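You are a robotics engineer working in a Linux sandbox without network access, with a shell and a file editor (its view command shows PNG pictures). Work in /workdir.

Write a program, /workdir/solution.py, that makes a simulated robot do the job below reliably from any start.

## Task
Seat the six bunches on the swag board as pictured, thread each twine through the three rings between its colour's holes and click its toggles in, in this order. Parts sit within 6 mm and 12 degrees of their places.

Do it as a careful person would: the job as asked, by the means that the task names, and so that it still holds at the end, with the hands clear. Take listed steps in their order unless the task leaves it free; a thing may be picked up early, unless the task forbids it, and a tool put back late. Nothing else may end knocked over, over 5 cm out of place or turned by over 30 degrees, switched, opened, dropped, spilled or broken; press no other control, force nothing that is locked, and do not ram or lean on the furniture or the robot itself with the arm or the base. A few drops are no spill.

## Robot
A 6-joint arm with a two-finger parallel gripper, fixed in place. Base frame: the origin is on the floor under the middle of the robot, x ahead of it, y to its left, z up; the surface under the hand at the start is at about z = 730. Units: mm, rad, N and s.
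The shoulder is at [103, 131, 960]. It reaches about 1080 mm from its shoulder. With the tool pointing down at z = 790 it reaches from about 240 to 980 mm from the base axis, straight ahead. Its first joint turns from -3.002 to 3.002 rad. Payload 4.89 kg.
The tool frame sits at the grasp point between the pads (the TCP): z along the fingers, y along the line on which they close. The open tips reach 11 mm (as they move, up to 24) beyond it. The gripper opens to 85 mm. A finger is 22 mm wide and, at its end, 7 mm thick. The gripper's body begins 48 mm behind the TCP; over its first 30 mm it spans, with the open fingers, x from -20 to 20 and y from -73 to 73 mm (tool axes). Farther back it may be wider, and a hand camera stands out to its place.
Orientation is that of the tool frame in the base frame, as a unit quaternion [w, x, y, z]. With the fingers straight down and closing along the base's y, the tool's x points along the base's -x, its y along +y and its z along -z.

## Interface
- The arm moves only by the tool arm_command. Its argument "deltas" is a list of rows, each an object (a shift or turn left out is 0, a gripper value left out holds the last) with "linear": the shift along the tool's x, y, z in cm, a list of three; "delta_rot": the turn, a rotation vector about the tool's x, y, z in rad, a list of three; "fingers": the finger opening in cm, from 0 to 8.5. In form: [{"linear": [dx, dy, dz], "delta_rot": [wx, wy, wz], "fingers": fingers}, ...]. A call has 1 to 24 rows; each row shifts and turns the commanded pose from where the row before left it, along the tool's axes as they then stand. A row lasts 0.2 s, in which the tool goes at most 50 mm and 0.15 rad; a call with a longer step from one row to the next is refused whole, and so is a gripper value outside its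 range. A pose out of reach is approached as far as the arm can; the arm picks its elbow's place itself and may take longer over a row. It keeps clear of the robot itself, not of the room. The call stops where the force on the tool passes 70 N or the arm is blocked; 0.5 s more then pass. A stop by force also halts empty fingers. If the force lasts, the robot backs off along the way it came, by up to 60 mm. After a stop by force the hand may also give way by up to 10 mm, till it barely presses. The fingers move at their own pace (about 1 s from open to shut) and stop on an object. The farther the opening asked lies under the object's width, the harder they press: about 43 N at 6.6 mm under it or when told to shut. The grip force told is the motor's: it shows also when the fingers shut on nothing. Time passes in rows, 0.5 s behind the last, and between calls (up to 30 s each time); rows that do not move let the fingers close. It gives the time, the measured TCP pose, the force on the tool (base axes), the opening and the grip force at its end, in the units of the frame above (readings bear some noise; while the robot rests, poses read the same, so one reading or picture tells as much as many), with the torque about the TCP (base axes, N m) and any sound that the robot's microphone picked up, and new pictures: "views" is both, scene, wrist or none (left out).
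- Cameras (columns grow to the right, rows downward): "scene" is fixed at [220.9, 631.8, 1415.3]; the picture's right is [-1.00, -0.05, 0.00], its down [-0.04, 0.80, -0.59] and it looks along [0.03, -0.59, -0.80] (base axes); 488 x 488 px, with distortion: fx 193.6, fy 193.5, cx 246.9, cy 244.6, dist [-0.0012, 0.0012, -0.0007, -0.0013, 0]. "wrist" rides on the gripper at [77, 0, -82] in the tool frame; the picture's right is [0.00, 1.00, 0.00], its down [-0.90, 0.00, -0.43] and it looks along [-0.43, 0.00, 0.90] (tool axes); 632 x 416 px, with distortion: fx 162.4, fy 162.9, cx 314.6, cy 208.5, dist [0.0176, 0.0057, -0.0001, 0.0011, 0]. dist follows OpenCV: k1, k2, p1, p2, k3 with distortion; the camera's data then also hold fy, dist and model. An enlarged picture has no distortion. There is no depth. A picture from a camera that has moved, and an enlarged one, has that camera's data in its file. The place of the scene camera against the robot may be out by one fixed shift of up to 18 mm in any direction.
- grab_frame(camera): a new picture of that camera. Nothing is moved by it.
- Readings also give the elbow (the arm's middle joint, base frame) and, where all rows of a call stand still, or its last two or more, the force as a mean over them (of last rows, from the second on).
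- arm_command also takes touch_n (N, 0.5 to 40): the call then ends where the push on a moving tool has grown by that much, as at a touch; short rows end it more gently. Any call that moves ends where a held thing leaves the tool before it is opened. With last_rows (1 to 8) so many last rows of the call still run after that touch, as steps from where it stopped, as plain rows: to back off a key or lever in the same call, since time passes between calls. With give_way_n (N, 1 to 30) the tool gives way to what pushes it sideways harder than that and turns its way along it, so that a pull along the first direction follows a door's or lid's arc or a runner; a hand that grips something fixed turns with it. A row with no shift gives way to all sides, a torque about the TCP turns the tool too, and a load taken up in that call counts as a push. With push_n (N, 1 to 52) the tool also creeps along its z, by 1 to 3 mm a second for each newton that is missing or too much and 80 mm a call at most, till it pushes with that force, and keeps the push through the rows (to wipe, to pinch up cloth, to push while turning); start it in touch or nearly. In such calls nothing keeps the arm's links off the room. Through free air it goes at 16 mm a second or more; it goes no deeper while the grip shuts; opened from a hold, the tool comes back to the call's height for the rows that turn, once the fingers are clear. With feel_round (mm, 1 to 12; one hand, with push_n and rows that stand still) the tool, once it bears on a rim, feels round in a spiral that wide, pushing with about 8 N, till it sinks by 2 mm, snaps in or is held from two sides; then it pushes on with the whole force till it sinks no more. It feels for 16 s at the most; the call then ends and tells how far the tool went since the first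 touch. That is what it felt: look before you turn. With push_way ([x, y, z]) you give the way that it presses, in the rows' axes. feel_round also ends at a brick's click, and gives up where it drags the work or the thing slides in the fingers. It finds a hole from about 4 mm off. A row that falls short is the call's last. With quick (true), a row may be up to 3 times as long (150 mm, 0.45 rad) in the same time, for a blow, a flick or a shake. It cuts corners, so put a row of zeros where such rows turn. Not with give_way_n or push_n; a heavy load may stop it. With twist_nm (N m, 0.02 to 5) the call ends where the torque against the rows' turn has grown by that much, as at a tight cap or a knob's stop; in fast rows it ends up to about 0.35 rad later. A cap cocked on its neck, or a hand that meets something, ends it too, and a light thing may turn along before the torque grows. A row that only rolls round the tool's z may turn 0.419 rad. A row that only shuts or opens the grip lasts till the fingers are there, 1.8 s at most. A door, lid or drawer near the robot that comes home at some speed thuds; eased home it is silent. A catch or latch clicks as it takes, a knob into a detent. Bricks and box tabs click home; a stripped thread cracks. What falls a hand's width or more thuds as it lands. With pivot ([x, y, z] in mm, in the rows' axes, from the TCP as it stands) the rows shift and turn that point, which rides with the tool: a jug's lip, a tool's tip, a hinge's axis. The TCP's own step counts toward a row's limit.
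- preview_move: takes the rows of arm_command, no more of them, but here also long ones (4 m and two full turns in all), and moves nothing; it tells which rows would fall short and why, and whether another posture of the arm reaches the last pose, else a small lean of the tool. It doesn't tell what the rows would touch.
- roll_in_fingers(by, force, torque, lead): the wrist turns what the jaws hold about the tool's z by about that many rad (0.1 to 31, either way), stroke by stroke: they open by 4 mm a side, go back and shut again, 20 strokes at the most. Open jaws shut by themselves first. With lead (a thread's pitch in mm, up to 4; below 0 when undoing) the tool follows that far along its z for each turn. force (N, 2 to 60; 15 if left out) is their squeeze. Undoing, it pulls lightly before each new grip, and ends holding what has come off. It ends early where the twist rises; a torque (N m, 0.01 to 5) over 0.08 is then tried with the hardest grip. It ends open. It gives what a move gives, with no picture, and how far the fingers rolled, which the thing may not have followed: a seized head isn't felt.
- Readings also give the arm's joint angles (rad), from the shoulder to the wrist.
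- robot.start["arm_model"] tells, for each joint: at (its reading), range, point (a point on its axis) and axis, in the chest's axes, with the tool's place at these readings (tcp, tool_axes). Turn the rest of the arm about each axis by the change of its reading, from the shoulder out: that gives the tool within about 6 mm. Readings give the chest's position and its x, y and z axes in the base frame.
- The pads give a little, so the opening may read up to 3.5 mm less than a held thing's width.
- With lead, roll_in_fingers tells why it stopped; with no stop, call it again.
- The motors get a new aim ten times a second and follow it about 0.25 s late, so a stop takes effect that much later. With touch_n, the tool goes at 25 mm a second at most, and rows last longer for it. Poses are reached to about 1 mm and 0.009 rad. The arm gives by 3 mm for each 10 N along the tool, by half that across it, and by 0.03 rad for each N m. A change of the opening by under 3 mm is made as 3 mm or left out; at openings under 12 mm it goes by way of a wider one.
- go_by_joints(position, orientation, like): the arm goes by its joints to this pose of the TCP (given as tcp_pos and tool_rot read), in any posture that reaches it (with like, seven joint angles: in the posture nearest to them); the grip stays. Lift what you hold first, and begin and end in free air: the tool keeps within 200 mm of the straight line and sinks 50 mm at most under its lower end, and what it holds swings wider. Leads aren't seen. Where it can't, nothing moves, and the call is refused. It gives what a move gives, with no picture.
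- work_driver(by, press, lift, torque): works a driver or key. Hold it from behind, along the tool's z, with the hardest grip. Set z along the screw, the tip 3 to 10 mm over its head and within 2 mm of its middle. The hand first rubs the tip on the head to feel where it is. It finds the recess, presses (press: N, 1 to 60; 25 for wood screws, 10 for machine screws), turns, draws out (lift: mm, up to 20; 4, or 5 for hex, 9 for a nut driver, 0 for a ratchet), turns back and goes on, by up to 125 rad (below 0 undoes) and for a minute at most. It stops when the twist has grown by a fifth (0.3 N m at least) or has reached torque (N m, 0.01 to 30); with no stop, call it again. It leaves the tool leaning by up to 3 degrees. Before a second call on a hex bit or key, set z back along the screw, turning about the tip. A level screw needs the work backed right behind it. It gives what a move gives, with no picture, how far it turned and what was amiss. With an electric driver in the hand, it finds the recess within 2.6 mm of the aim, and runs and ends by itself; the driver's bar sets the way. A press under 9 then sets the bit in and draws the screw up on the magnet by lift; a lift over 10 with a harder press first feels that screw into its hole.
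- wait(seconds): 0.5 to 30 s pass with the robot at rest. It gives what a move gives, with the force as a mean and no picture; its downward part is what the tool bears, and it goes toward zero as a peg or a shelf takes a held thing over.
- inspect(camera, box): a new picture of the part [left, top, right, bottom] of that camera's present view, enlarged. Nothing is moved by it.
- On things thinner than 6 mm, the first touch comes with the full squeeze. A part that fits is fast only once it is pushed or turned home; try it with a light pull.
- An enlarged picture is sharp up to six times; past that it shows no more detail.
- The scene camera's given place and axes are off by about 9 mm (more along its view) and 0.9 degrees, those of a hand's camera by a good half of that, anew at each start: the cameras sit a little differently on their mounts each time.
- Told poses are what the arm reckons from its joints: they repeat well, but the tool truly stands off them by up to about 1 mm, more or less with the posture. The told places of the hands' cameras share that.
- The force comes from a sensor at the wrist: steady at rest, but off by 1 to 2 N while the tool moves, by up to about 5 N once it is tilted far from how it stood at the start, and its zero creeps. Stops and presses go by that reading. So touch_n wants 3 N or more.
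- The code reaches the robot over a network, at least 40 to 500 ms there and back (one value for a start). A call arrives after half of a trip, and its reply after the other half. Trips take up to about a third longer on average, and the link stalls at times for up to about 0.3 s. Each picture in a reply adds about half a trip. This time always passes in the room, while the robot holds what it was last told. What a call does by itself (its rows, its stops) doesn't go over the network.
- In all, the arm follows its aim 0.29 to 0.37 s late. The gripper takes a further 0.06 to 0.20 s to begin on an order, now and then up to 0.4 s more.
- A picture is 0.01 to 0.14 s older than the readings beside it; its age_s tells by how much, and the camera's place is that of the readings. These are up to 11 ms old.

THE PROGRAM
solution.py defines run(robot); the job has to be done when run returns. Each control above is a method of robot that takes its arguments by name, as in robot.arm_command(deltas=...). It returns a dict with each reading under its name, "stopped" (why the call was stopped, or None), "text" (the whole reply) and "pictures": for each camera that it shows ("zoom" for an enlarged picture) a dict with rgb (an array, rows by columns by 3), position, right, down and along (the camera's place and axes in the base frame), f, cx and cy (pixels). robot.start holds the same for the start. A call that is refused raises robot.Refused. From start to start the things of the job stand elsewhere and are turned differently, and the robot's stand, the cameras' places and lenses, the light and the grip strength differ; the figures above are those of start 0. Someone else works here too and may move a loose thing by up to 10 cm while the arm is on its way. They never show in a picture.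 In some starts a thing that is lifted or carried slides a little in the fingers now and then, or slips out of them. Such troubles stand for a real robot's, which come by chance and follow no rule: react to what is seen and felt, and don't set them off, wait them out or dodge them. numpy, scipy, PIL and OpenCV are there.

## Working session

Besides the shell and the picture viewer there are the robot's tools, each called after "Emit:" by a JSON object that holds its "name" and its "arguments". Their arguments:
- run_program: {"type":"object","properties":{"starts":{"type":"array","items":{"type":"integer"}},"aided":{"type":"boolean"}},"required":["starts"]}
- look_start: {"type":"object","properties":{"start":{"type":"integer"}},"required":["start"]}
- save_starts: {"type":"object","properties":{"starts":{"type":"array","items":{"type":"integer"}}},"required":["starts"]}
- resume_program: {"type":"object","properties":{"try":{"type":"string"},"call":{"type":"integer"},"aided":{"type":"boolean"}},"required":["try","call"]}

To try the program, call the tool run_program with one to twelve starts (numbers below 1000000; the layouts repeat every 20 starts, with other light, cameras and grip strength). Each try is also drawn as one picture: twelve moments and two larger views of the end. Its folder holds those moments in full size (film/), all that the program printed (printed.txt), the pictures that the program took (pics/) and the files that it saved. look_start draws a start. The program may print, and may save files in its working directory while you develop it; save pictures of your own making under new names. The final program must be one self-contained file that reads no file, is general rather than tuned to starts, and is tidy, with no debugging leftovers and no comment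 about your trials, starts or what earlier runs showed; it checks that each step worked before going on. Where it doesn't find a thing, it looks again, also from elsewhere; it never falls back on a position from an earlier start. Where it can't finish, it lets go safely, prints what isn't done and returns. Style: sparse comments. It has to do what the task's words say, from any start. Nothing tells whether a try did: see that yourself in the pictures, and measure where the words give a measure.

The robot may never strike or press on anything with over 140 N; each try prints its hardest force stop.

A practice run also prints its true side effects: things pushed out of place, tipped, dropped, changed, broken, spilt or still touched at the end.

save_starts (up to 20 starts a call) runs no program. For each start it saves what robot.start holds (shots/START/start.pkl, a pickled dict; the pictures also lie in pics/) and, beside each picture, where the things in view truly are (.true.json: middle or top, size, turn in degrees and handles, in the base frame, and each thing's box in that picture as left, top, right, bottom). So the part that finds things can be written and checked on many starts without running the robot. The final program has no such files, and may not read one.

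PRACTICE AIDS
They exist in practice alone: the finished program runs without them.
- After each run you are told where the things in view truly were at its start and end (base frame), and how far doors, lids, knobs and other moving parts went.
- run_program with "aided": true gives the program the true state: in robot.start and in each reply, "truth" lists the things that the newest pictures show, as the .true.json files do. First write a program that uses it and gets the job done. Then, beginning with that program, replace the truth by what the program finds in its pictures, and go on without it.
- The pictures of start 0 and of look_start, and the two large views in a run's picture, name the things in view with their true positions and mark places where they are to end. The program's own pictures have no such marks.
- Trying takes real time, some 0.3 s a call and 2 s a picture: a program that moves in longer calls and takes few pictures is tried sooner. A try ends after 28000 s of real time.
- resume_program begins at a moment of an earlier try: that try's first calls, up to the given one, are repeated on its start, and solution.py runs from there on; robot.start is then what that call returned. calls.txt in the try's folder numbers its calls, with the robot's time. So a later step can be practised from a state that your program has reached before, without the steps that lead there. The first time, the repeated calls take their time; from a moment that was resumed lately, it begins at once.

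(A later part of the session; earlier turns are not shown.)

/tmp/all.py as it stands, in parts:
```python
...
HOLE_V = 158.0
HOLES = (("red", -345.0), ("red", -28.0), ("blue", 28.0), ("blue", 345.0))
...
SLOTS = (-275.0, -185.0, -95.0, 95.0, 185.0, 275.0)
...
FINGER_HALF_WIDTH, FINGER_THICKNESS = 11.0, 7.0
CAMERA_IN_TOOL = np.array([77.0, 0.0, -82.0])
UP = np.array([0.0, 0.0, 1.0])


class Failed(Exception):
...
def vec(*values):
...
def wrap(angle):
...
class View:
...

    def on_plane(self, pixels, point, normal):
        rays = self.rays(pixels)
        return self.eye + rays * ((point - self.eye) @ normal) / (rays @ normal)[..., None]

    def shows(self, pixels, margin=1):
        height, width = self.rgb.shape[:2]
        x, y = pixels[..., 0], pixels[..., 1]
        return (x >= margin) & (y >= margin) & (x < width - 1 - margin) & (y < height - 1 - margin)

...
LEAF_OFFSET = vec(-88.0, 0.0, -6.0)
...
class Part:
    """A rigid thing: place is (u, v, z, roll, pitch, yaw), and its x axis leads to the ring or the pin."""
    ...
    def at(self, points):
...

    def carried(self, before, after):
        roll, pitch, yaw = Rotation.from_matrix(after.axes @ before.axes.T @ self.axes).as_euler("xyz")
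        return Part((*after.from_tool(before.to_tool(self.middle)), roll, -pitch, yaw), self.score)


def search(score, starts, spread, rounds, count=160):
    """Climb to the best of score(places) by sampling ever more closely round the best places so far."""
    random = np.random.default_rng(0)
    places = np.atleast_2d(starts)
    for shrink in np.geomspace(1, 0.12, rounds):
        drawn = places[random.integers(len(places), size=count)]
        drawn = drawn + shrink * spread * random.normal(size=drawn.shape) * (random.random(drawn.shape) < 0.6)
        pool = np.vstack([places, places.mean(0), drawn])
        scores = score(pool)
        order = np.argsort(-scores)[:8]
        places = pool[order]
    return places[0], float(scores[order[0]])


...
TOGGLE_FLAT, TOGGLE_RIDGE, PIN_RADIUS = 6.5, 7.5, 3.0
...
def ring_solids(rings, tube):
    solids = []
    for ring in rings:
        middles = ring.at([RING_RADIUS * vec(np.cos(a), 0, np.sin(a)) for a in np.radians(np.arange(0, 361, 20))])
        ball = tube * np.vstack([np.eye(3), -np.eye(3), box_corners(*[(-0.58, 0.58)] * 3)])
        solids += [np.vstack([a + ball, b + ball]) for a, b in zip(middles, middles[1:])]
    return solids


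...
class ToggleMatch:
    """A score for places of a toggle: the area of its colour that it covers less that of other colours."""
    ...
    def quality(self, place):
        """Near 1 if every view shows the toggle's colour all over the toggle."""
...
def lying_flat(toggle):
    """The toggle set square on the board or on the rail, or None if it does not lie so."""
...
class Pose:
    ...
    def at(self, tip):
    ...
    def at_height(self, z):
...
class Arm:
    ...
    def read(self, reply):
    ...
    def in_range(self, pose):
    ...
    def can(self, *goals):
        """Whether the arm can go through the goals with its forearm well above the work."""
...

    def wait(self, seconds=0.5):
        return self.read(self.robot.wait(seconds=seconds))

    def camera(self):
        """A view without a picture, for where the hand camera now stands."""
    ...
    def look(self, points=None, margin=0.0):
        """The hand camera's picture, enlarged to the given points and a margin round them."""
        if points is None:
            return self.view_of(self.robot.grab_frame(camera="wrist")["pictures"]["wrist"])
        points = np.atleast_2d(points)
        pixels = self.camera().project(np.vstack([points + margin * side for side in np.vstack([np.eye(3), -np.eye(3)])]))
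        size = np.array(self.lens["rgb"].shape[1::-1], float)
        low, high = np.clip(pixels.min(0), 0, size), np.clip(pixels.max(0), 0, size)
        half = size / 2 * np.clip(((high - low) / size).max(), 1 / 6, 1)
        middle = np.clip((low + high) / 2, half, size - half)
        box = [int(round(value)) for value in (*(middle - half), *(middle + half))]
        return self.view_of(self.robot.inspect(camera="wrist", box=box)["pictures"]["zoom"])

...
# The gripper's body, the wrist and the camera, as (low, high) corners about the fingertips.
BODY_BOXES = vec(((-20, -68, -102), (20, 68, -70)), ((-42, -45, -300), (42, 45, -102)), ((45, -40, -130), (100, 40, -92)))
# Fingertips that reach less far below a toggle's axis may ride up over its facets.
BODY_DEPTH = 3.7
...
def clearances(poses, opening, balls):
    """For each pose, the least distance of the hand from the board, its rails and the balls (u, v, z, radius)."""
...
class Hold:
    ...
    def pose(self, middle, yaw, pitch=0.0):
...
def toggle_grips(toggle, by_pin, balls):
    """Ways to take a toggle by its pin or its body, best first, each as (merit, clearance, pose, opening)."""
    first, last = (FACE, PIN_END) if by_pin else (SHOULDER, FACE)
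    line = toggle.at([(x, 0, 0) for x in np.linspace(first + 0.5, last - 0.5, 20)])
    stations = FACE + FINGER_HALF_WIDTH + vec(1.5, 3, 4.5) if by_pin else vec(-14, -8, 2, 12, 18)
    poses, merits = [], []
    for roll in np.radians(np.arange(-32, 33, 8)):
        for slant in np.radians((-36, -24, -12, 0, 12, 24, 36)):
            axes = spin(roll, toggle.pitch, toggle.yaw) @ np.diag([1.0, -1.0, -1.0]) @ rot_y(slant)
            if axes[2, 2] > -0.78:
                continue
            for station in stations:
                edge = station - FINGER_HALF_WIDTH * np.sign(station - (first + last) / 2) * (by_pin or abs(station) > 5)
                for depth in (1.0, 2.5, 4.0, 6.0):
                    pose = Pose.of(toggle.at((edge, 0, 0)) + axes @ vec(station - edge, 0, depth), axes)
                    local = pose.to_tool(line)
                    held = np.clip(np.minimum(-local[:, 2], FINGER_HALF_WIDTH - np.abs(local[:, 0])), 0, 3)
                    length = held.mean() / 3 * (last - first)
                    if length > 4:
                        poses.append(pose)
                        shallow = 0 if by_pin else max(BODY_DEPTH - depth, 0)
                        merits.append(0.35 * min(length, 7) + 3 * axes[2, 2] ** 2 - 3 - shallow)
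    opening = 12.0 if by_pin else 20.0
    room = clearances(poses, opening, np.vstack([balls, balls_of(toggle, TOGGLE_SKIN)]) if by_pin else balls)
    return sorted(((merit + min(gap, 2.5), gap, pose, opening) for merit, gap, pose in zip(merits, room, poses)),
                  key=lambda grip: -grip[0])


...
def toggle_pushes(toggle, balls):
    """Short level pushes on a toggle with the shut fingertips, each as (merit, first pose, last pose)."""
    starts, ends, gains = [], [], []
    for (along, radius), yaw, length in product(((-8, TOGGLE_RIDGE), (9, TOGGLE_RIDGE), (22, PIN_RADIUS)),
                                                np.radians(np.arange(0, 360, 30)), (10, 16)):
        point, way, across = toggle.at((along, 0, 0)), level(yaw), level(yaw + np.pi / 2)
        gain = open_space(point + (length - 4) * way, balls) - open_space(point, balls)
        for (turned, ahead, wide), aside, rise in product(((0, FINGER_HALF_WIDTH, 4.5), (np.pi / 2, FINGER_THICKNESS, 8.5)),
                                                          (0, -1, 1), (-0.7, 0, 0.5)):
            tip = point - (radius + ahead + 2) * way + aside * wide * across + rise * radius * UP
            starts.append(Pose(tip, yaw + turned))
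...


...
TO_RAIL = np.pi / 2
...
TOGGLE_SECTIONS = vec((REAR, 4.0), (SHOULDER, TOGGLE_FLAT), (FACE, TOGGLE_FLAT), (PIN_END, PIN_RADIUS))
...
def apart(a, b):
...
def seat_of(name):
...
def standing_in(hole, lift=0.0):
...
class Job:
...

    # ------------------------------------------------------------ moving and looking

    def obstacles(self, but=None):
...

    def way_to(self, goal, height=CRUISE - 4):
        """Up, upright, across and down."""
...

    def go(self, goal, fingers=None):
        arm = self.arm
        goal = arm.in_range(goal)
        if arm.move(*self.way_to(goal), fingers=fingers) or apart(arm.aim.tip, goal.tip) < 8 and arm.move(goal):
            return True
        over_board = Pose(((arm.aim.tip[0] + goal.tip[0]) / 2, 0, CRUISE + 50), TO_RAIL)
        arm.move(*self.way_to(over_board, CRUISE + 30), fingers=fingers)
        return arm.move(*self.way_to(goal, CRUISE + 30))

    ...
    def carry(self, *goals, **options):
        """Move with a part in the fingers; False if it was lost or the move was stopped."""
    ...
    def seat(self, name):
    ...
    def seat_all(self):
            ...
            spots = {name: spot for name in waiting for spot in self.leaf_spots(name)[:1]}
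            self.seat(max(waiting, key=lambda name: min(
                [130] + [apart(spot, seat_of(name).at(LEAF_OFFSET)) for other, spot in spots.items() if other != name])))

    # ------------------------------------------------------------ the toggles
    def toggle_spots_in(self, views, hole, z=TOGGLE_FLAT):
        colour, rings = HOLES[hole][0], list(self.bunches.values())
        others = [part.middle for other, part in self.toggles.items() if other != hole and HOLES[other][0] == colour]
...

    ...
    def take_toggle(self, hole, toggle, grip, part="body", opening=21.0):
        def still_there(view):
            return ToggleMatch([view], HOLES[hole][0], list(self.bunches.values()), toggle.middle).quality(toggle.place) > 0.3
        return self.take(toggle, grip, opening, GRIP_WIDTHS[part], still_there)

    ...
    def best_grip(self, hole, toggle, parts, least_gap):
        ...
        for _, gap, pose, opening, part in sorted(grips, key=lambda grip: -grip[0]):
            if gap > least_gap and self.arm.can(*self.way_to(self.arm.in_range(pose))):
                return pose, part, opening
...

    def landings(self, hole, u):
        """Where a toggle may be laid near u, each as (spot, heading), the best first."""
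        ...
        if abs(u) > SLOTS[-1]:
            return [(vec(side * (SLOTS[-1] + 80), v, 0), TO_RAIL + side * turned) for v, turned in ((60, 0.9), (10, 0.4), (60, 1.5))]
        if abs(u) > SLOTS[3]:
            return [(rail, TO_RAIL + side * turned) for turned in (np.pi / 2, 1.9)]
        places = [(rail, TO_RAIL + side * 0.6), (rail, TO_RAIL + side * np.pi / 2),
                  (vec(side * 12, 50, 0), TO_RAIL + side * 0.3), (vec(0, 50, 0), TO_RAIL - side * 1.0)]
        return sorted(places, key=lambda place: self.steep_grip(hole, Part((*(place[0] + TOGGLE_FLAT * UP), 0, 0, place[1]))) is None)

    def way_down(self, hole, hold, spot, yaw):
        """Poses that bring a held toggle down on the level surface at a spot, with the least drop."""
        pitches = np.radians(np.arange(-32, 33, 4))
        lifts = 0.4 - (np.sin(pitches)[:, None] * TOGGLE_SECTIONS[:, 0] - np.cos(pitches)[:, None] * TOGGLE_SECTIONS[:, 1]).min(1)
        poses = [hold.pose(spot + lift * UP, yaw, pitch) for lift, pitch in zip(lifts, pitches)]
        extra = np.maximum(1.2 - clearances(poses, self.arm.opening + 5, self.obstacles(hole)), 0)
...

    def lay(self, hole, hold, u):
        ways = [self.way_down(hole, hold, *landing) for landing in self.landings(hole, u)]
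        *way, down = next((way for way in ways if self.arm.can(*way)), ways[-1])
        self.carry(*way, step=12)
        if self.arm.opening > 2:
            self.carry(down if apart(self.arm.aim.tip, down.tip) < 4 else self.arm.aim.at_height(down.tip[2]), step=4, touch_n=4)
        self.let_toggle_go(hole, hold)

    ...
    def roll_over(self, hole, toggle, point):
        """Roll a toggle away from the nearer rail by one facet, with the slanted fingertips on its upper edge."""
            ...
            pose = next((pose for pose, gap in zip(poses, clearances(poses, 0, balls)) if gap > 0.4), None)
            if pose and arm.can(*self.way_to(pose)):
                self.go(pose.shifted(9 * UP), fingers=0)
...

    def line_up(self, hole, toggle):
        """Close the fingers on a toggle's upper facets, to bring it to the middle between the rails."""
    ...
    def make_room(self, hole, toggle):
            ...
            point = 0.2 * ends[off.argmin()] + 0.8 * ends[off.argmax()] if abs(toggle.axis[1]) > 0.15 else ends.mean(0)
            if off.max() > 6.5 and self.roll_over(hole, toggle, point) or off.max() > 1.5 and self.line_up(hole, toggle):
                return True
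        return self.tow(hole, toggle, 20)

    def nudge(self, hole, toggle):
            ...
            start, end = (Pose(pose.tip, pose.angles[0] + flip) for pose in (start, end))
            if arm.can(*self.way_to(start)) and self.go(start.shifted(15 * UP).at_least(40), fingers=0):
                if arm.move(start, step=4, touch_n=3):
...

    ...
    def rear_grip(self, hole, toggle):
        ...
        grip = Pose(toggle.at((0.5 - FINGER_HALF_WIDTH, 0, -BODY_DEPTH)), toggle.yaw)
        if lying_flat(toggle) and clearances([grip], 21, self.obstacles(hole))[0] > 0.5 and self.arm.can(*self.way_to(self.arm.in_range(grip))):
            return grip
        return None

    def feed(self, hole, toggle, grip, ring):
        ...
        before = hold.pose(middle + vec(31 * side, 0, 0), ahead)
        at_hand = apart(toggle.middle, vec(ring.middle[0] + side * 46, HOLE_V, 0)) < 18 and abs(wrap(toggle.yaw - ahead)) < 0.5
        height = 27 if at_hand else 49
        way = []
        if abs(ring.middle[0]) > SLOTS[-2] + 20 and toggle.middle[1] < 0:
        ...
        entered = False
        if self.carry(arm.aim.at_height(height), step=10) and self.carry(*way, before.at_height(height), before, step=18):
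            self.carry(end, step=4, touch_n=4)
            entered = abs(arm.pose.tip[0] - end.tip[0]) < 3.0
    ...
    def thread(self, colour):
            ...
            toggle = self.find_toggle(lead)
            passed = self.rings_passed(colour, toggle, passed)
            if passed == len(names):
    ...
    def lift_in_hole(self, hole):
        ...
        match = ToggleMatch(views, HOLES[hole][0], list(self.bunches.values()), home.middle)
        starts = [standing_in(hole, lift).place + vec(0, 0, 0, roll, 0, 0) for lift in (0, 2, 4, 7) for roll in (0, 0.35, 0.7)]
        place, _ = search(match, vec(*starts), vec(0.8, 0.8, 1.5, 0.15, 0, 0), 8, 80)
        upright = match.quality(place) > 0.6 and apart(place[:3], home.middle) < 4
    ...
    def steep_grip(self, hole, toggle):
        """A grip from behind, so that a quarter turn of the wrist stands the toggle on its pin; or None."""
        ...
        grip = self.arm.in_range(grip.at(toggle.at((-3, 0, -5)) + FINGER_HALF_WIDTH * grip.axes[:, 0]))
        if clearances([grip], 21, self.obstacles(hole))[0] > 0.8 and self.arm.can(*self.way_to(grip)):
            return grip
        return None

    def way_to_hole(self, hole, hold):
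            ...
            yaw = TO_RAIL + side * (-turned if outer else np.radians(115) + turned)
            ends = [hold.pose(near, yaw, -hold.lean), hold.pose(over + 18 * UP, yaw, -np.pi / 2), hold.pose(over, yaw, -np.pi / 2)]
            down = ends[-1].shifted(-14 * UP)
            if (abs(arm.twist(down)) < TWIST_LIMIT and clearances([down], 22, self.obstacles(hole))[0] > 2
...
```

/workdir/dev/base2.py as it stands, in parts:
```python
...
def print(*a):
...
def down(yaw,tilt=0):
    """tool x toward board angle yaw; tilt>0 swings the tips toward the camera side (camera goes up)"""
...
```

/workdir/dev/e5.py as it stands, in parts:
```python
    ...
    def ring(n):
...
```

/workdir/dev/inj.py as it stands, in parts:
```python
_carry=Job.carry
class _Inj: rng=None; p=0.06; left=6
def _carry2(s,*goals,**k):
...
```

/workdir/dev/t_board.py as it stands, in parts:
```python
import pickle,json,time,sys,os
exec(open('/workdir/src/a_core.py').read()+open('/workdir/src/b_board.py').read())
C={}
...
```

```bash
cd /workdir && python3 - <<'EOF'
def sub(f,a,b):
    f='src/'+f; s=open(f).read(); assert s.count(a)==1,(f,a,s.count(a))
    open(f,'w').write(s.replace(a,b))
def cut(f,a,b):
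    f='src/'+f; s=open(f).read(); i=s.index(a); j=s.index(b,i); open(f,'w').write(s[:i]+s[j:])
cut('a_core.py','    def on_plane(','    def shows(')
cut('c_bunch.py','\n    def carried(','\n\ndef search(')
sub('a_core.py','UP = np.array([0.0, 0.0, 1.0])\n','UP = np.array([0.0, 0.0, 1.0])\nSIX_WAYS = np.vstack([np.eye(3), -np.eye(3)])\n')
sub('d_toggle.py','np.vstack([np.eye(3), -np.eye(3), box_corners','np.vstack([SIX_WAYS, box_corners')
sub('e_arm.py','for side in np.vstack([np.eye(3), -np.eye(3)])]','for side in SIX_WAYS]')
sub('f_room.py','BODY_BOXES = vec(((-20, -68, -102), (20, 68, -70)), ((-42, -45, -300), (42, 45, -102)), ((45, -40, -130), (100, 40, -92)))',
 'BODY_BOXES = vec(((-20, -68, -102), (20, 68, -70)), ((-42, -45, -300), (42, 45, -102)),\n                 ((45, -40, -130), (100, 40, -92)))')
sub('f_room.py','''                edge = station - FINGER_HALF_WIDTH * np.sign(station - (first + last) / 2) * (by_pin or abs(station) > 5)
''','''                overhang = np.sign(station - (first + last) / 2) * (by_pin or abs(station) > 5)
                edge = station - FINGER_HALF_WIDTH * overhang
''')
sub('f_room.py','''        for (turned, ahead, wide), aside, rise in product(((0, FINGER_HALF_WIDTH, 4.5), (np.pi / 2, FINGER_THICKNESS, 8.5)),
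                                                          (0, -1, 1), (-0.7, 0, 0.5)):
''','''        for (turned, ahead, wide), aside, rise in product(faces, (0, -1, 1), (-0.7, 0, 0.5)):
''')
sub('f_room.py','''    starts, ends, gains = [], [], []
''','''    faces = ((0, FINGER_HALF_WIDTH, 4.5), (np.pi / 2, FINGER_THICKNESS, 8.5))
    starts, ends, gains = [], [], []
''')
h='h_job.py'
sub(h,'''            self.seat(max(waiting, key=lambda name: min(
                [130] + [apart(spot, seat_of(name).at(LEAF_OFFSET)) for other, spot in spots.items() if other != name])))
''','''            room = {name: min([130] + [apart(spot, seat_of(name).at(LEAF_OFFSET))
                                       for other, spot in spots.items() if other != name]) for name in waiting}
            self.seat(max(room, key=room.get))
''')
sub(h,'''            return ToggleMatch([view], HOLES[hole][0], list(self.bunches.values()), toggle.middle).quality(toggle.place) > 0.3
''','''            return ToggleMatch([view], HOLES[hole][0], self.rings, toggle.middle).quality(toggle.place) > 0.3
''')
s=open('src/'+h).read().replace('list(self.bunches.values())','self.rings'); open('src/'+h,'w').write(s)
sub(h,'''    # ------------------------------------------------------------ moving and looking
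''','''    @property
    def rings(self):
        return list(self.bunches.values())

    # ------------------------------------------------------------ moving and looking
''')
sub(h,'''            return [(vec(side * (SLOTS[-1] + 80), v, 0), TO_RAIL + side * turned) for v, turned in ((60, 0.9), (10, 0.4), (60, 1.5))]
''','''            return [(vec(side * (SLOTS[-1] + 80), v, 0), TO_RAIL + side * turned)
                    for v, turned in ((60, 0.9), (10, 0.4), (60, 1.5))]
''')
sub(h,'''        return sorted(places, key=lambda place: self.steep_grip(hole, Part((*(place[0] + TOGGLE_FLAT * UP), 0, 0, place[1]))) is None)
''','''        laid = [Part((*(spot + TOGGLE_FLAT * UP), 0, 0, yaw)) for spot, yaw in places]
        return [places[i] for i in np.argsort([self.steep_grip(hole, part) is None for part in laid], kind="stable")]
''')
sub(h,'''        lifts = 0.4 - (np.sin(pitches)[:, None] * TOGGLE_SECTIONS[:, 0] - np.cos(pitches)[:, None] * TOGGLE_SECTIONS[:, 1]).min(1)
''','''        lifts = 0.4 + (np.c_[-np.sin(pitches), np.cos(pitches)] @ TOGGLE_SECTIONS.T).max(1)
''')
sub(h,'''        ways = [self.way_down(hole, hold, *landing) for landing in self.landings(hole, u)]
        *way, down = next((way for way in ways if self.arm.can(*way)), ways[-1])
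        self.carry(*way, step=12)
        if self.arm.opening > 2:
            self.carry(down if apart(self.arm.aim.tip, down.tip) < 4 else self.arm.aim.at_height(down.tip[2]), step=4, touch_n=4)
''','''        arm = self.arm
        ways = [self.way_down(hole, hold, *landing) for landing in self.landings(hole, u)]
        *way, down = next((way for way in ways if arm.can(*way)), ways[-1])
        self.carry(*way, step=12)
        if arm.opening > 2:
            self.carry(down if apart(arm.aim.tip, down.tip) < 4 else arm.aim.at_height(down.tip[2]), step=4, touch_n=4)
''')
sub(h,'''            if off.max() > 6.5 and self.roll_over(hole, toggle, point) or off.max() > 1.5 and self.line_up(hole, toggle):
                return True
''','''            if off.max() > 6.5 and self.roll_over(hole, toggle, point):
                return True
            if off.max() > 1.5 and self.line_up(hole, toggle):
                return True
''')
sub(h,'''        if lying_flat(toggle) and clearances([grip], 21, self.obstacles(hole))[0] > 0.5 and self.arm.can(*self.way_to(self.arm.in_range(grip))):
            return grip
        return None
''','''        roomy = lying_flat(toggle) and clearances([grip], 21, self.obstacles(hole))[0] > 0.5
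        return grip if roomy and self.can_reach(grip) else None
''')
sub(h,'if gap > least_gap and self.arm.can(*self.way_to(self.arm.in_range(pose))):','if gap > least_gap and self.can_reach(pose):')
sub(h,'''        if clearances([grip], 21, self.obstacles(hole))[0] > 0.8 and self.arm.can(*self.way_to(grip)):
            return grip
        return None
''','''        return grip if clearances([grip], 21, self.obstacles(hole))[0] > 0.8 and self.can_reach(grip) else None
''')
sub(h,'if pose and arm.can(*self.way_to(pose)):','if pose and self.can_reach(pose):')
sub(h,'if arm.can(*self.way_to(start)) and','if self.can_reach(start) and')
sub(h,'''    def go(self, goal, fingers=None):
''','''    def can_reach(self, goal):
        return self.arm.can(*self.way_to(self.arm.in_range(goal)))

    def go(self, goal, fingers=None):
''')
sub(h,'''        at_hand = apart(toggle.middle, vec(ring.middle[0] + side * 46, HOLE_V, 0)) < 18 and abs(wrap(toggle.yaw - ahead)) < 0.5
        height = 27 if at_hand else 49
''','''        at_hand = apart(toggle.middle, vec(ring.middle[0] + side * 46, HOLE_V, 0)) < 18
        height = 27 if at_hand and abs(wrap(toggle.yaw - ahead)) < 0.5 else 49
''')
sub(h,'''        if self.carry(arm.aim.at_height(height), step=10) and self.carry(*way, before.at_height(height), before, step=18):
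''','''        if (self.carry(arm.aim.at_height(height), step=10)
                and self.carry(*way, before.at_height(height), before, step=18)):
''')
sub(h,'''        starts = [standing_in(hole, lift).place + vec(0, 0, 0, roll, 0, 0) for lift in (0, 2, 4, 7) for roll in (0, 0.35, 0.7)]
''','''        starts = [home.place + vec(0, 0, lift, roll, 0, 0) for lift in (0, 2, 4, 7) for roll in (0, 0.35, 0.7)]
''')
sub(h,'''            ends = [hold.pose(near, yaw, -hold.lean), hold.pose(over + 18 * UP, yaw, -np.pi / 2), hold.pose(over, yaw, -np.pi / 2)]
''','''            ends = [hold.pose(near, yaw, -hold.lean), *(hold.pose(over + z * UP, yaw, -np.pi / 2) for z in (18, 0))]
''')
sub('e_arm.py','''    def wait(self, seconds=0.5):
        return self.read(self.robot.wait(seconds=seconds))

''','')
EOF
grep -n '\.wait(' src/*.py; awk 'length>120 {print FILENAME":"FNR": "$0}' src/*.py; cat > dev/undefined.py <<'EOF'
import dis,builtins,types,sys
src=open(sys.argv[1]).read(); co=compile(src,'x','exec'); g={}; exec(co,g)
def walk(c):
    for i in dis.get_instructions(c):
        if i.opname=='LOAD_GLOBAL' and i.argval not in g and not hasattr(builtins,i.argval): print('undefined',i.argval,c.co_name)
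    used={i.argval for i in dis.get_instructions(c) if i.opname.startswith('LOAD')}
    used={y for x in used for y in (x if isinstance(x,tuple) else (x,)) if isinstance(y,str)}|{y for i in dis.get_instructions(c) if i.opname=='STORE_FAST_LOAD_FAST' for y in i.argval[1:]}
    un=[v for v in c.co_varnames if v not in used and v not in('_','self','.0') and v not in c.co_cellvars]
    if un: print('unused',un,c.co_name)
    for k in c.co_consts:
        if isinstance(k,types.CodeType): walk(k)
walk(co)
EOF
cat src/[a-h]_*.py > /tmp/all.py; python3 dev/undefined.py /tmp/all.py; wc -l /tmp/all.py
```

```text
1685 /tmp/all.py
```

```bash
cd /workdir && sed -i 's/p=0.06; left=6/p=0.08; left=8/' dev/inj.py && echo 11 > dev/seed && dev/mk inj
```

```text
(no output)
```

Emit:
{"name": "run_program", "arguments": {"starts": [32,33,35,37,39,40,41,42,43,44], "aided": true}}

```text
start 32: the program ran to its end; ended at 1282 s after 793 calls; force stops 0; side effects: none; picture: runs/036_start32/film.png
truly, at the start (base frame, mm): ringed willow bunch middle [575.0, -472.0, 759.0], turned 45.0 degrees; ringed bud bunch middle [723.0, -323.0, 759.0], turned 45.0 degrees; ringed berry bunch middle [426.0, -620.0, 759.0], turned 45.0 degrees; ringed fern bunch middle [798.0, -249.0, 759.0], turned 45.0 degrees; ringed heather bunch middle [501.0, -546.0, 759.0], turned 45.0 degrees; ringed eucalyptus bunch middle [649.0, -398.0, 759.0], turned 45.0 degrees; red twine middle [287.0, -626.0, 743.0]; red toggle middle [369.0, -739.0, 747.0], turned 45.0 degrees; red toggle middle [400.0, -708.0, 747.0], turned 45.0 degrees; blue twine middle [803.0, -109.0, 743.0]; blue toggle middle [916.0, -192.0, 747.0], turned 45.0 degrees; blue toggle middle [885.0, -223.0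, 747.0], turned 45.0 degrees; swag board middle [545.0, -367.0, 743.0], turned 45.0 degrees
truly, at the end (base frame, mm): ringed willow bunch middle [297.0, -509.0, 759.0], turned 45.0 degrees; ringed bud bunch middle [357.0, -443.0, 759.0], turned 44.0 degrees; ringed berry bunch middle [423.0, -382.0, 759.0], turned 45.0 degrees; ringed fern bunch middle [557.0, -247.0, 759.0], turned 45.0 degrees; ringed heather bunch middle [622.0, -184.0, 759.0], turned 45.0 degrees; ringed eucalyptus bunch middle [684.0, -118.0, 759.0], turned 45.0 degrees; red twine middle [296.0, -434.0, 756.0]; red toggle middle [412.0, -275.0, 767.0], turned 110.0 degrees; blue twine middle [608.0, -122.0, 756.0]; blue toggle middle [676.0, -11.0, 767.0], turned -131.0 degrees; blue toggle middle [452.0, -236.0, 767.0], turned -140.0 degrees; swag board middle [545.0, -368.0, 743.0], turned 45.0 degrees
Done: six bunches seated, two twines threaded, four toggles in.

start 33: the program ran to its end; ended at 1216 s after 779 calls; force stops 0; side effects: none; picture: runs/036_start33/film.png
truly, at the start (base frame, mm): ringed willow bunch middle [469.0, -437.0, 759.0], turned 45.0 degrees; ringed bud bunch middle [617.0, -288.0, 759.0], turned 45.0 degrees; ringed berry bunch middle [320.0, -585.0, 759.0], turned 45.0 degrees; ringed fern bunch middle [691.0, -214.0, 759.0], turned 45.0 degrees; ringed heather bunch middle [395.0, -511.0, 759.0], turned 45.0 degrees; ringed eucalyptus bunch middle [543.0, -362.0, 759.0], turned 45.0 degrees; red twine middle [180.0, -590.0, 743.0]; red toggle middle [294.0, -673.0, 747.0], turned 45.0 degrees; blue twine middle [696.0, -74.0, 743.0]; blue toggle middle [810.0, -156.0, 747.0], turned 45.0 degrees; blue toggle middle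 [779.0, -187.0, 747.0], turned 45.0 degrees; swag board middle [439.0, -332.0, 743.0], turned 45.0 degrees
truly, at the end (base frame, mm): ringed willow bunch middle [191.0, -475.0, 759.0], turned 45.0 degrees; ringed bud bunch middle [255.0, -410.0, 759.0], turned 45.0 degrees; ringed berry bunch middle [317.0, -346.0, 759.0], turned 45.0 degrees; ringed fern bunch middle [452.0, -209.0, 759.0], turned 47.0 degrees; ringed heather bunch middle [517.0, -148.0, 759.0], turned 45.0 degrees; ringed eucalyptus bunch middle [577.0, -83.0, 759.0], turned 45.0 degrees; red twine middle [190.0, -399.0, 756.0]; red toggle middle [306.0, -240.0, 767.0], turned 112.0 degrees; blue twine middle [506.0, -86.0, 756.0]; blue toggle middle [570.0, 24.0, 767.0], turned -90.0 degrees; blue toggle middle [346.0, -200.0, 767.0], turned -105.0 degrees; swag board middle [439.0, -332.0, 743.0], turned 45.0 degrees
Done: six bunches seated, two twines threaded, four toggles in.

start 35: the program ran to its end; ended at 1212 s after 828 calls; force stops 0; side effects: none; picture: runs/036_start35/film.png
truly, at the start (base frame, mm): ringed willow bunch middle [610.0, -508.0, 759.0], turned 45.0 degrees; ringed bud bunch middle [759.0, -359.0, 759.0], turned 45.0 degrees; ringed berry bunch middle [462.0, -656.0, 759.0], turned 45.0 degrees; ringed fern bunch middle [833.0, -285.0, 759.0], turned 45.0 degrees; ringed heather bunch middle [536.0, -582.0, 759.0], turned 45.0 degrees; ringed eucalyptus bunch middle [684.0, -433.0, 759.0], turned 45.0 degrees; red twine middle [322.0, -661.0, 743.0]; red toggle middle [404.0, -775.0, 747.0], turned 45.0 degrees; red toggle middle [435.0, -744.0, 747.0], turned 45.0 degrees; blue twine middle [838.0, -145.0, 743.0]; blue toggle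 middle [951.0, -227.0, 747.0], turned 45.0 degrees; blue toggle middle [920.0, -258.0, 747.0], turned 45.0 degrees
truly, at the end (base frame, mm): ringed willow bunch middle [331.0, -544.0, 759.0], turned 45.0 degrees; ringed bud bunch middle [396.0, -481.0, 759.0], turned 44.0 degrees; ringed berry bunch middle [458.0, -417.0, 759.0], turned 45.0 degrees; ringed fern bunch middle [593.0, -283.0, 759.0], turned 45.0 degrees; ringed heather bunch middle [654.0, -217.0, 759.0], turned 45.0 degrees; ringed eucalyptus bunch middle [722.0, -157.0, 759.0], turned 44.0 degrees; red twine middle [328.0, -471.0, 755.0]; red toggle middle [223.0, -535.0, 767.0], turned -134.0 degrees; red toggle middle [448.0, -311.0, 767.0], turned 50.0 degrees; blue twine middle [645.0, -157.0, 756.0]; blue toggle middle [711.0, -47.0, 767.0], turned -135.0 degrees; blue toggle middle [487.0, -271.0, 767.0], turned -21.0 degrees; swag board middle [580.0, -403.0, 743.0], turned 45.0 degrees
Done: six bunches seated, two twines threaded, four toggles in.

start 37: the program ran to its end; ended at 991 s after 705 calls; force stops 0; side effects: none; picture: runs/036_start37/film.png
truly, at the start (base frame, mm): ringed willow bunch middle [539.0, -437.0, 759.0], turned 45.0 degrees; ringed bud bunch middle [688.0, -288.0, 759.0], turned 45.0 degrees; ringed berry bunch middle [391.0, -585.0, 759.0], turned 45.0 degrees; ringed fern bunch middle [762.0, -214.0, 759.0], turned 45.0 degrees; ringed heather bunch middle [465.0, -511.0, 759.0], turned 45.0 degrees; ringed eucalyptus bunch middle [614.0, -363.0, 759.0], turned 45.0 degrees; red twine middle [251.0, -590.0, 743.0]; red toggle middle [333.0, -704.0, 747.0], turned 45.0 degrees; red toggle middle [364.0, -673.0, 747.0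], turned 45.0 degrees; blue twine middle [767.0, -74.0, 743.0]; blue toggle middle [881.0, -157.0, 747.0], turned 45.0 degrees; blue toggle middle [850.0, -188.0, 747.0], turned 45.0 degrees; swag board middle [509.0, -332.0, 743.0], turned 45.0 degrees
truly, at the end (base frame, mm): ringed willow bunch middle [261.0, -474.0, 759.0], turned 45.0 degrees; ringed bud bunch middle [325.0, -411.0, 759.0], turned 45.0 degrees; ringed berry bunch middle [389.0, -347.0, 759.0], turned 44.0 degrees; ringed fern bunch middle [521.0, -211.0, 759.0], turned 45.0 degrees; ringed heather bunch middle [587.0, -148.0, 759.0], turned 45.0 degrees; ringed eucalyptus bunch middle [650.0, -85.0, 759.0], turned 45.0 degrees; red twine middle [263.0, -400.0, 756.0]; red toggle middle [153.0, -464.0, 767.0], turned -125.0 degrees; red toggle middle [377.0, -240.0, 767.0], turned 171.0 degrees; blue twine middle [576.0, -79.0, 756.0]; blue toggle middle [641.0, 24.0, 767.0], turned -135.0 degrees; blue toggle middle [417.0, -200.0, 767.0], turned -20.0 degrees; swag board middle [509.0, -332.0, 743.0], turned 45.0 degrees; swag leaflet middle [828.0, -571.0, 863.0], turned -145.0 degrees
Done: six bunches seated, two twines threaded, four toggles in.

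start 39: the program ran to its end; ended at 1045 s after 668 calls; force stops 0; side effects: none; picture: runs/036_start39/film.png
truly, at the start (base frame, mm): ringed willow bunch middle [504.0, -401.0, 759.0], turned 45.0 degrees; ringed bud bunch middle [653.0, -253.0, 759.0], turned 45.0 degrees; ringed berry bunch middle [356.0, -550.0, 759.0], turned 45.0 degrees; ringed fern bunch middle [727.0, -178.0, 759.0], turned 45.0 degrees; ringed heather bunch middle [430.0, -476.0, 759.0], turned 45.0 degrees; ringed eucalyptus bunch middle [578.0, -327.0, 759.0], turned 45.0 degrees; red twine middle [216.0, -555.0, 743.0]; red toggle middle [298.0, -668.0, 747.0], turned 45.0 degrees; red toggle middle [329.0, -637.0, 747.0], turned 45.0 degrees; blue twine middle [732.0, -39.0, 743.0]; blue toggle middle [845.0, -121.0, 747.0], turned 45.0 degrees; blue toggle middle [814.0, -152.0, 747.0], turned 45.0 degrees; swag board middle [474.0, -297.0, 743.0], turned 45.0 degrees
truly, at the end (base frame, mm): ringed willow bunch middle [224.0, -435.0, 759.0], turned 45.0 degrees; ringed bud bunch middle [289.0, -372.0, 759.0], turned 45.0 degrees; ringed berry bunch middle [352.0, -308.0, 759.0], turned 45.0 degrees; ringed fern bunch middle [488.0, -176.0, 759.0], turned 45.0 degrees; ringed heather bunch middle [552.0, -112.0, 759.0], turned 45.0 degrees; ringed eucalyptus bunch middle [616.0, -49.0, 759.0], turned 45.0 degrees; red twine middle [221.0, -363.0, 754.0]; red toggle middle [118.0, -428.0, 767.0], turned 151.0 degrees; red toggle middle [342.0, -204.0, 767.0], turned -129.0 degrees; blue twine middle [540.0, -53.0, 756.0]; blue toggle middle [605.0, 60.0, 767.0], turned 105.0 degrees; blue toggle middle [382.0, -164.0, 767.0], turned -21.0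 degrees; swag board middle [474.0, -297.0, 743.0], turned 45.0 degrees; swag leaflet middle [825.0, -484.0, 863.0], turned -117.0 degrees
Done: six bunches seated, two twines threaded, four toggles in.

start 40: the program ran to its end; ended at 1266 s after 877 calls; force stops 0; side effects: none; picture: runs/036_start40/film.png
truly, at the start (base frame, mm): ringed willow bunch middle [539.0, -366.0, 759.0], turned 45.0 degrees; ringed bud bunch middle [688.0, -218.0, 759.0], turned 45.0 degrees; ringed berry bunch middle [391.0, -515.0, 759.0], turned 45.0 degrees; ringed fern bunch middle [762.0, -143.0, 759.0], turned 45.0 degrees; ringed heather bunch middle [465.0, -440.0, 759.0], turned 45.0 degrees; ringed eucalyptus bunch middle [614.0, -292.0, 759.0], turned 45.0 degrees; red twine middle [251.0, -520.0, 743.0]; red toggle middle [333.0, -633.0, 747.0], turned 45.0 degrees; red toggle middle [364.0, -602.0, 747.0], turned 45.0 degrees; blue twine middle [767.0, -3.0, 743.0]; blue toggle middle [881.0, -86.0, 747.0], turned 45.0 degrees; blue toggle middle [850.0, -117.0, 747.0], turned 45.0 degrees; swag board middle [509.0, -262.0, 743.0], turned 45.0 degrees
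truly, at the end (base frame, mm): ringed willow bunch middle [262.0, -404.0, 759.0], turned 44.0 degrees; ringed bud bunch middle [326.0, -339.0, 759.0], turned 45.0 degrees; ringed berry bunch middle [389.0, -275.0, 759.0], turned 45.0 degrees; ringed fern bunch middle [523.0, -140.0, 759.0], turned 46.0 degrees; ringed heather bunch middle [588.0, -78.0, 759.0], turned 46.0 degrees; ringed eucalyptus bunch middle [651.0, -13.0, 759.0], turned 45.0 degrees; red twine middle [261.0, -327.0, 756.0]; red toggle middle [377.0, -169.0, 767.0], turned 110.0 degrees; blue twine middle [576.0, -17.0, 755.0]; blue toggle middle [641.0, 94.0, 767.0], turned -135.0 degrees; blue toggle middle [417.0, -129.0, 767.0], turned 135.0 degrees; swag board middle [509.0, -262.0, 743.0], turned 45.0 degrees; swag leaflet middle [809.0, -485.0, 863.0], turned -146.0 degrees
Done: six bunches seated, two twines threaded, four toggles in.

start 41: the program ran to its end; ended at 1957 s after 1101 calls; force stops 0; side effects: none; picture: runs/036_start41/film.png
truly, at the start (base frame, mm): ringed willow bunch middle [610.0, -507.0, 759.0], turned 45.0 degrees; ringed bud bunch middle [759.0, -359.0, 759.0], turned 45.0 degrees; ringed berry bunch middle [462.0, -656.0, 759.0], turned 45.0 degrees; ringed fern bunch middle [833.0, -284.0, 759.0], turned 45.0 degrees; ringed heather bunch middle [536.0, -582.0, 759.0], turned 45.0 degrees; ringed eucalyptus bunch middle [684.0, -433.0, 759.0], turned 45.0 degrees; red twine middle [322.0, -661.0, 743.0]; blue twine middle [838.0, -145.0, 743.0]; blue toggle middle [951.0, -227.0, 747.0], turned 45.0 degrees; blue toggle middle [920.0, -258.0, 747.0], turned 45.0 degrees
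truly, at the end (base frame, mm): ringed willow bunch middle [332.0, -544.0, 759.0], turned 44.0 degrees; ringed bud bunch middle [396.0, -482.0, 759.0], turned 45.0 degrees; ringed berry bunch middle [459.0, -417.0, 759.0], turned 45.0 degrees; ringed fern bunch middle [594.0, -282.0, 759.0], turned 45.0 degrees; ringed heather bunch middle [657.0, -219.0, 759.0], turned 44.0 degrees; ringed eucalyptus bunch middle [721.0, -156.0, 759.0], turned 45.0 degrees; red twine middle [329.0, -470.0, 755.0]; red toggle middle [448.0, -310.0, 767.0], turned -9.0 degrees; blue twine middle [648.0, -153.0, 755.0]; blue toggle middle [711.0, -47.0, 767.0], turned -134.0 degrees; blue toggle middle [487.0, -271.0, 767.0], turned -140.0 degrees; swag board middle [580.0, -403.0, 743.0], turned 45.0 degrees; swag leaflet middle [948.0, -595.0, 863.0], turned -129.0 degrees
Done: six bunches seated, two twines threaded, four toggles in.

start 42: the program ran to its end; ended at 1075 s after 753 calls; force stops 0; side effects: none; picture: runs/036_start42/film.png
truly, at the start (base frame, mm): ringed willow bunch middle [433.0, -472.0, 759.0], turned 45.0 degrees; ringed bud bunch middle [582.0, -324.0, 759.0], turned 45.0 degrees; ringed berry bunch middle [285.0, -621.0, 759.0], turned 45.0 degrees; ringed fern bunch middle [656.0, -249.0, 759.0], turned 45.0 degrees; ringed heather bunch middle [359.0, -546.0, 759.0], turned 45.0 degrees; ringed eucalyptus bunch middle [508.0, -398.0, 759.0], turned 45.0 degrees; red twine middle [145.0, -626.0, 743.0]; red toggle middle [227.0, -739.0, 747.0], turned 45.0 degrees; red toggle middle [258.0, -708.0, 747.0], turned 45.0 degrees; blue twine middle [661.0, -110.0, 743.0]; blue toggle middle [775.0, -192.0, 747.0], turned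 45.0 degrees; blue toggle middle [743.0, -223.0, 747.0], turned 45.0 degrees; swag board middle [403.0, -368.0, 743.0], turned 45.0 degrees
truly, at the end (base frame, mm): ringed willow bunch middle [153.0, -506.0, 759.0], turned 45.0 degrees; ringed bud bunch middle [219.0, -447.0, 759.0], turned 45.0 degrees; ringed berry bunch middle [282.0, -381.0, 759.0], turned 46.0 degrees; ringed fern bunch middle [417.0, -246.0, 759.0], turned 45.0 degrees; ringed heather bunch middle [481.0, -183.0, 759.0], turned 45.0 degrees; ringed eucalyptus bunch middle [544.0, -119.0, 759.0], turned 46.0 degrees; red twine middle [150.0, -432.0, 755.0]; red toggle middle [47.0, -499.0, 767.0], turned 151.0 degrees; red toggle middle [271.0, -275.0, 767.0], turned 113.0 degrees; blue twine middle [471.0, -117.0, 754.0]; blue toggle middle [535.0, -11.0, 767.0], turned -135.0 degrees; blue toggle middle [310.0, -235.0, 767.0], turned -79.0 degrees; swag board middle [403.0, -368.0, 743.0], turned 45.0 degrees; swag leaflet middle [736.0, -586.0, 863.0], turned -144.0 degrees
Done: six bunches seated, two twines threaded, four toggles in.

start 43: the program ran to its end; ended at 1249 s after 866 calls; force stops 0; side effects: none; picture: runs/036_start43/film.png
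truly, at the start (base frame, mm): ringed willow bunch middle [590.0, -78.0, 759.0], turned 90.0 degrees; ringed bud bunch middle [590.0, 132.0, 759.0], turned 90.0 degrees; ringed berry bunch middle [590.0, -288.0, 759.0], turned 90.0 degrees; ringed fern bunch middle [590.0, 238.0, 759.0], turned 90.0 degrees; ringed heather bunch middle [590.0, -182.0, 759.0], turned 90.0 degrees; ringed eucalyptus bunch middle [590.0, 28.0, 759.0], turned 90.0 degrees; red twine middle [495.0, -390.0, 743.0]; red toggle middle [633.0, -412.0, 747.0], turned 90.0 degrees; red toggle middle [633.0, -368.0, 747.0], turned 90.0 degrees; blue twine middle [495.0, 340.0, 743.0]; blue toggle middle [633.0, 362.0, 747.0], turned 90.0 degrees; blue toggle middle [633.0, 318.0, 747.0], turned 90.0 degrees; swag board middle [495.0, -25.0, 743.0], turned 90.0 degrees; swag leaflet middle [903.0, 13.0, 863.0], turned -79.0 degrees
truly, at the end (base frame, mm): ringed willow bunch middle [420.0, -300.0, 759.0], turned 90.0 degrees; ringed bud bunch middle [419.0, -211.0, 759.0], turned 89.0 degrees; ringed berry bunch middle [421.0, -120.0, 759.0], turned 90.0 degrees; ringed fern bunch middle [421.0, 70.0, 759.0], turned 90.0 degrees; ringed heather bunch middle [420.0, 161.0, 759.0], turned 91.0 degrees; ringed eucalyptus bunch middle [419.0, 250.0, 759.0], turned 90.0 degrees; red twine middle [367.0, -244.0, 754.0]; red toggle middle [336.0, -370.0, 767.0], turned -90.0 degrees; red toggle middle [336.0, -53.0, 767.0], turned 155.0 degrees; blue twine middle [367.0, 201.0, 755.0]; blue toggle middle [337.0, 320.0, 767.0], turned -120.0 degrees; blue toggle middle [336.0, 3.0, 767.0], turned 122.0 degrees; swag board middle [495.0, -25.0, 743.0], turned 90.0 degrees
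Done: six bunches seated, two twines threaded, four toggles in.

start 44: the program ran to its end; ended at 1157 s after 741 calls; force stops 0; side effects: none; picture: runs/036_start44/film.png
truly, at the start (base frame, mm): ringed willow bunch middle [610.0, -437.0, 759.0], turned 45.0 degrees; ringed bud bunch middle [759.0, -288.0, 759.0], turned 45.0 degrees; ringed berry bunch middle [462.0, -585.0, 759.0], turned 45.0 degrees; ringed fern bunch middle [833.0, -214.0, 759.0], turned 45.0 degrees; ringed heather bunch middle [536.0, -511.0, 759.0], turned 45.0 degrees; ringed eucalyptus bunch middle [684.0, -363.0, 759.0], turned 45.0 degrees; red twine middle [322.0, -590.0, 743.0]; red toggle middle [404.0, -704.0, 747.0], turned 45.0 degrees; red toggle middle [435.0, -673.0, 747.0], turned 45.0 degrees; blue twine middle [838.0, -74.0, 743.0]
truly, at the end (base frame, mm): ringed willow bunch middle [332.0, -474.0, 759.0], turned 45.0 degrees; ringed bud bunch middle [394.0, -408.0, 759.0], turned 45.0 degrees; ringed berry bunch middle [461.0, -347.0, 759.0], turned 45.0 degrees; ringed fern bunch middle [594.0, -212.0, 759.0], turned 45.0 degrees; ringed heather bunch middle [658.0, -148.0, 759.0], turned 45.0 degrees; ringed eucalyptus bunch middle [719.0, -82.0, 759.0], turned 46.0 degrees; red twine middle [334.0, -398.0, 756.0]; red toggle middle [448.0, -240.0, 767.0], turned 169.0 degrees; blue twine middle [648.0, -79.0, 755.0]; blue toggle middle [711.0, 24.0, 767.0], turned -134.0 degrees; blue toggle middle [487.0, -200.0, 767.0], turned 40.0 degrees; swag board middle [580.0, -332.0, 743.0], turned 45.0 degrees
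Done: six bunches seated, two twines threaded, four toggles in.
```

```bash
cd /workdir && dev/sm 036
```

```text
036_start32: DONE | seats 9 feed 7 draw 7 fetch 10 tow 3 roll 0 line 4 ins 4 press 0 snap 4 miss 0 drop 7 lost 0 short 0 cannot 2 cpu 112
036_start33: DONE | seats 7 feed 7 draw 6 fetch 10 tow 6 roll 1 line 2 ins 4 press 2 snap 4 miss 0 drop 4 lost 0 short 2 cannot 8 cpu 115
036_start35: DONE | seats 6 feed 8 draw 13 fetch 8 tow 0 roll 2 line 4 ins 4 press 0 snap 4 miss 1 drop 8 lost 2 short 2 cannot 0 cpu 106
036_start37: DONE | seats 6 feed 6 draw 6 fetch 5 tow 0 roll 0 line 1 ins 5 press 1 snap 4 miss 0 drop 5 lost 0 short 1 cannot 8 cpu 81
036_start39: DONE | seats 6 feed 6 draw 6 fetch 1 tow 0 roll 0 line 0 ins 6 press 0 snap 4 miss 1 drop 3 lost 0 short 0 cannot 14 cpu 72
036_start40: DONE | seats 10 feed 10 draw 7 fetch 9 tow 6 roll 1 line 3 ins 4 press 0 snap 4 miss 0 drop 8 lost 1 short 0 cannot 8 cpu 123
036_start41: DONE | seats 8 feed 9 draw 11 fetch 34 tow 6 roll 22 line 3 ins 4 press 0 snap 4 miss 1 drop 8 lost 1 short 3 cannot 0 cpu 194
036_start42: DONE | seats 8 feed 6 draw 13 fetch 1 tow 4 roll 2 line 1 ins 5 press 0 snap 4 miss 3 drop 6 lost 0 short 0 cannot 14 cpu 87
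036_start43: DONE | seats 6 feed 10 draw 8 fetch 12 tow 5 roll 4 line 4 ins 5 press 1 snap 4 miss 1 drop 8 lost 1 short 2 cannot 4 cpu 117
036_start44: DONE | seats 7 feed 8 draw 6 fetch 2 tow 0 roll 0 line 0 ins 4 press 2 snap 4 miss 0 drop 7 lost 0 short 1 cannot 2 cpu 88
```

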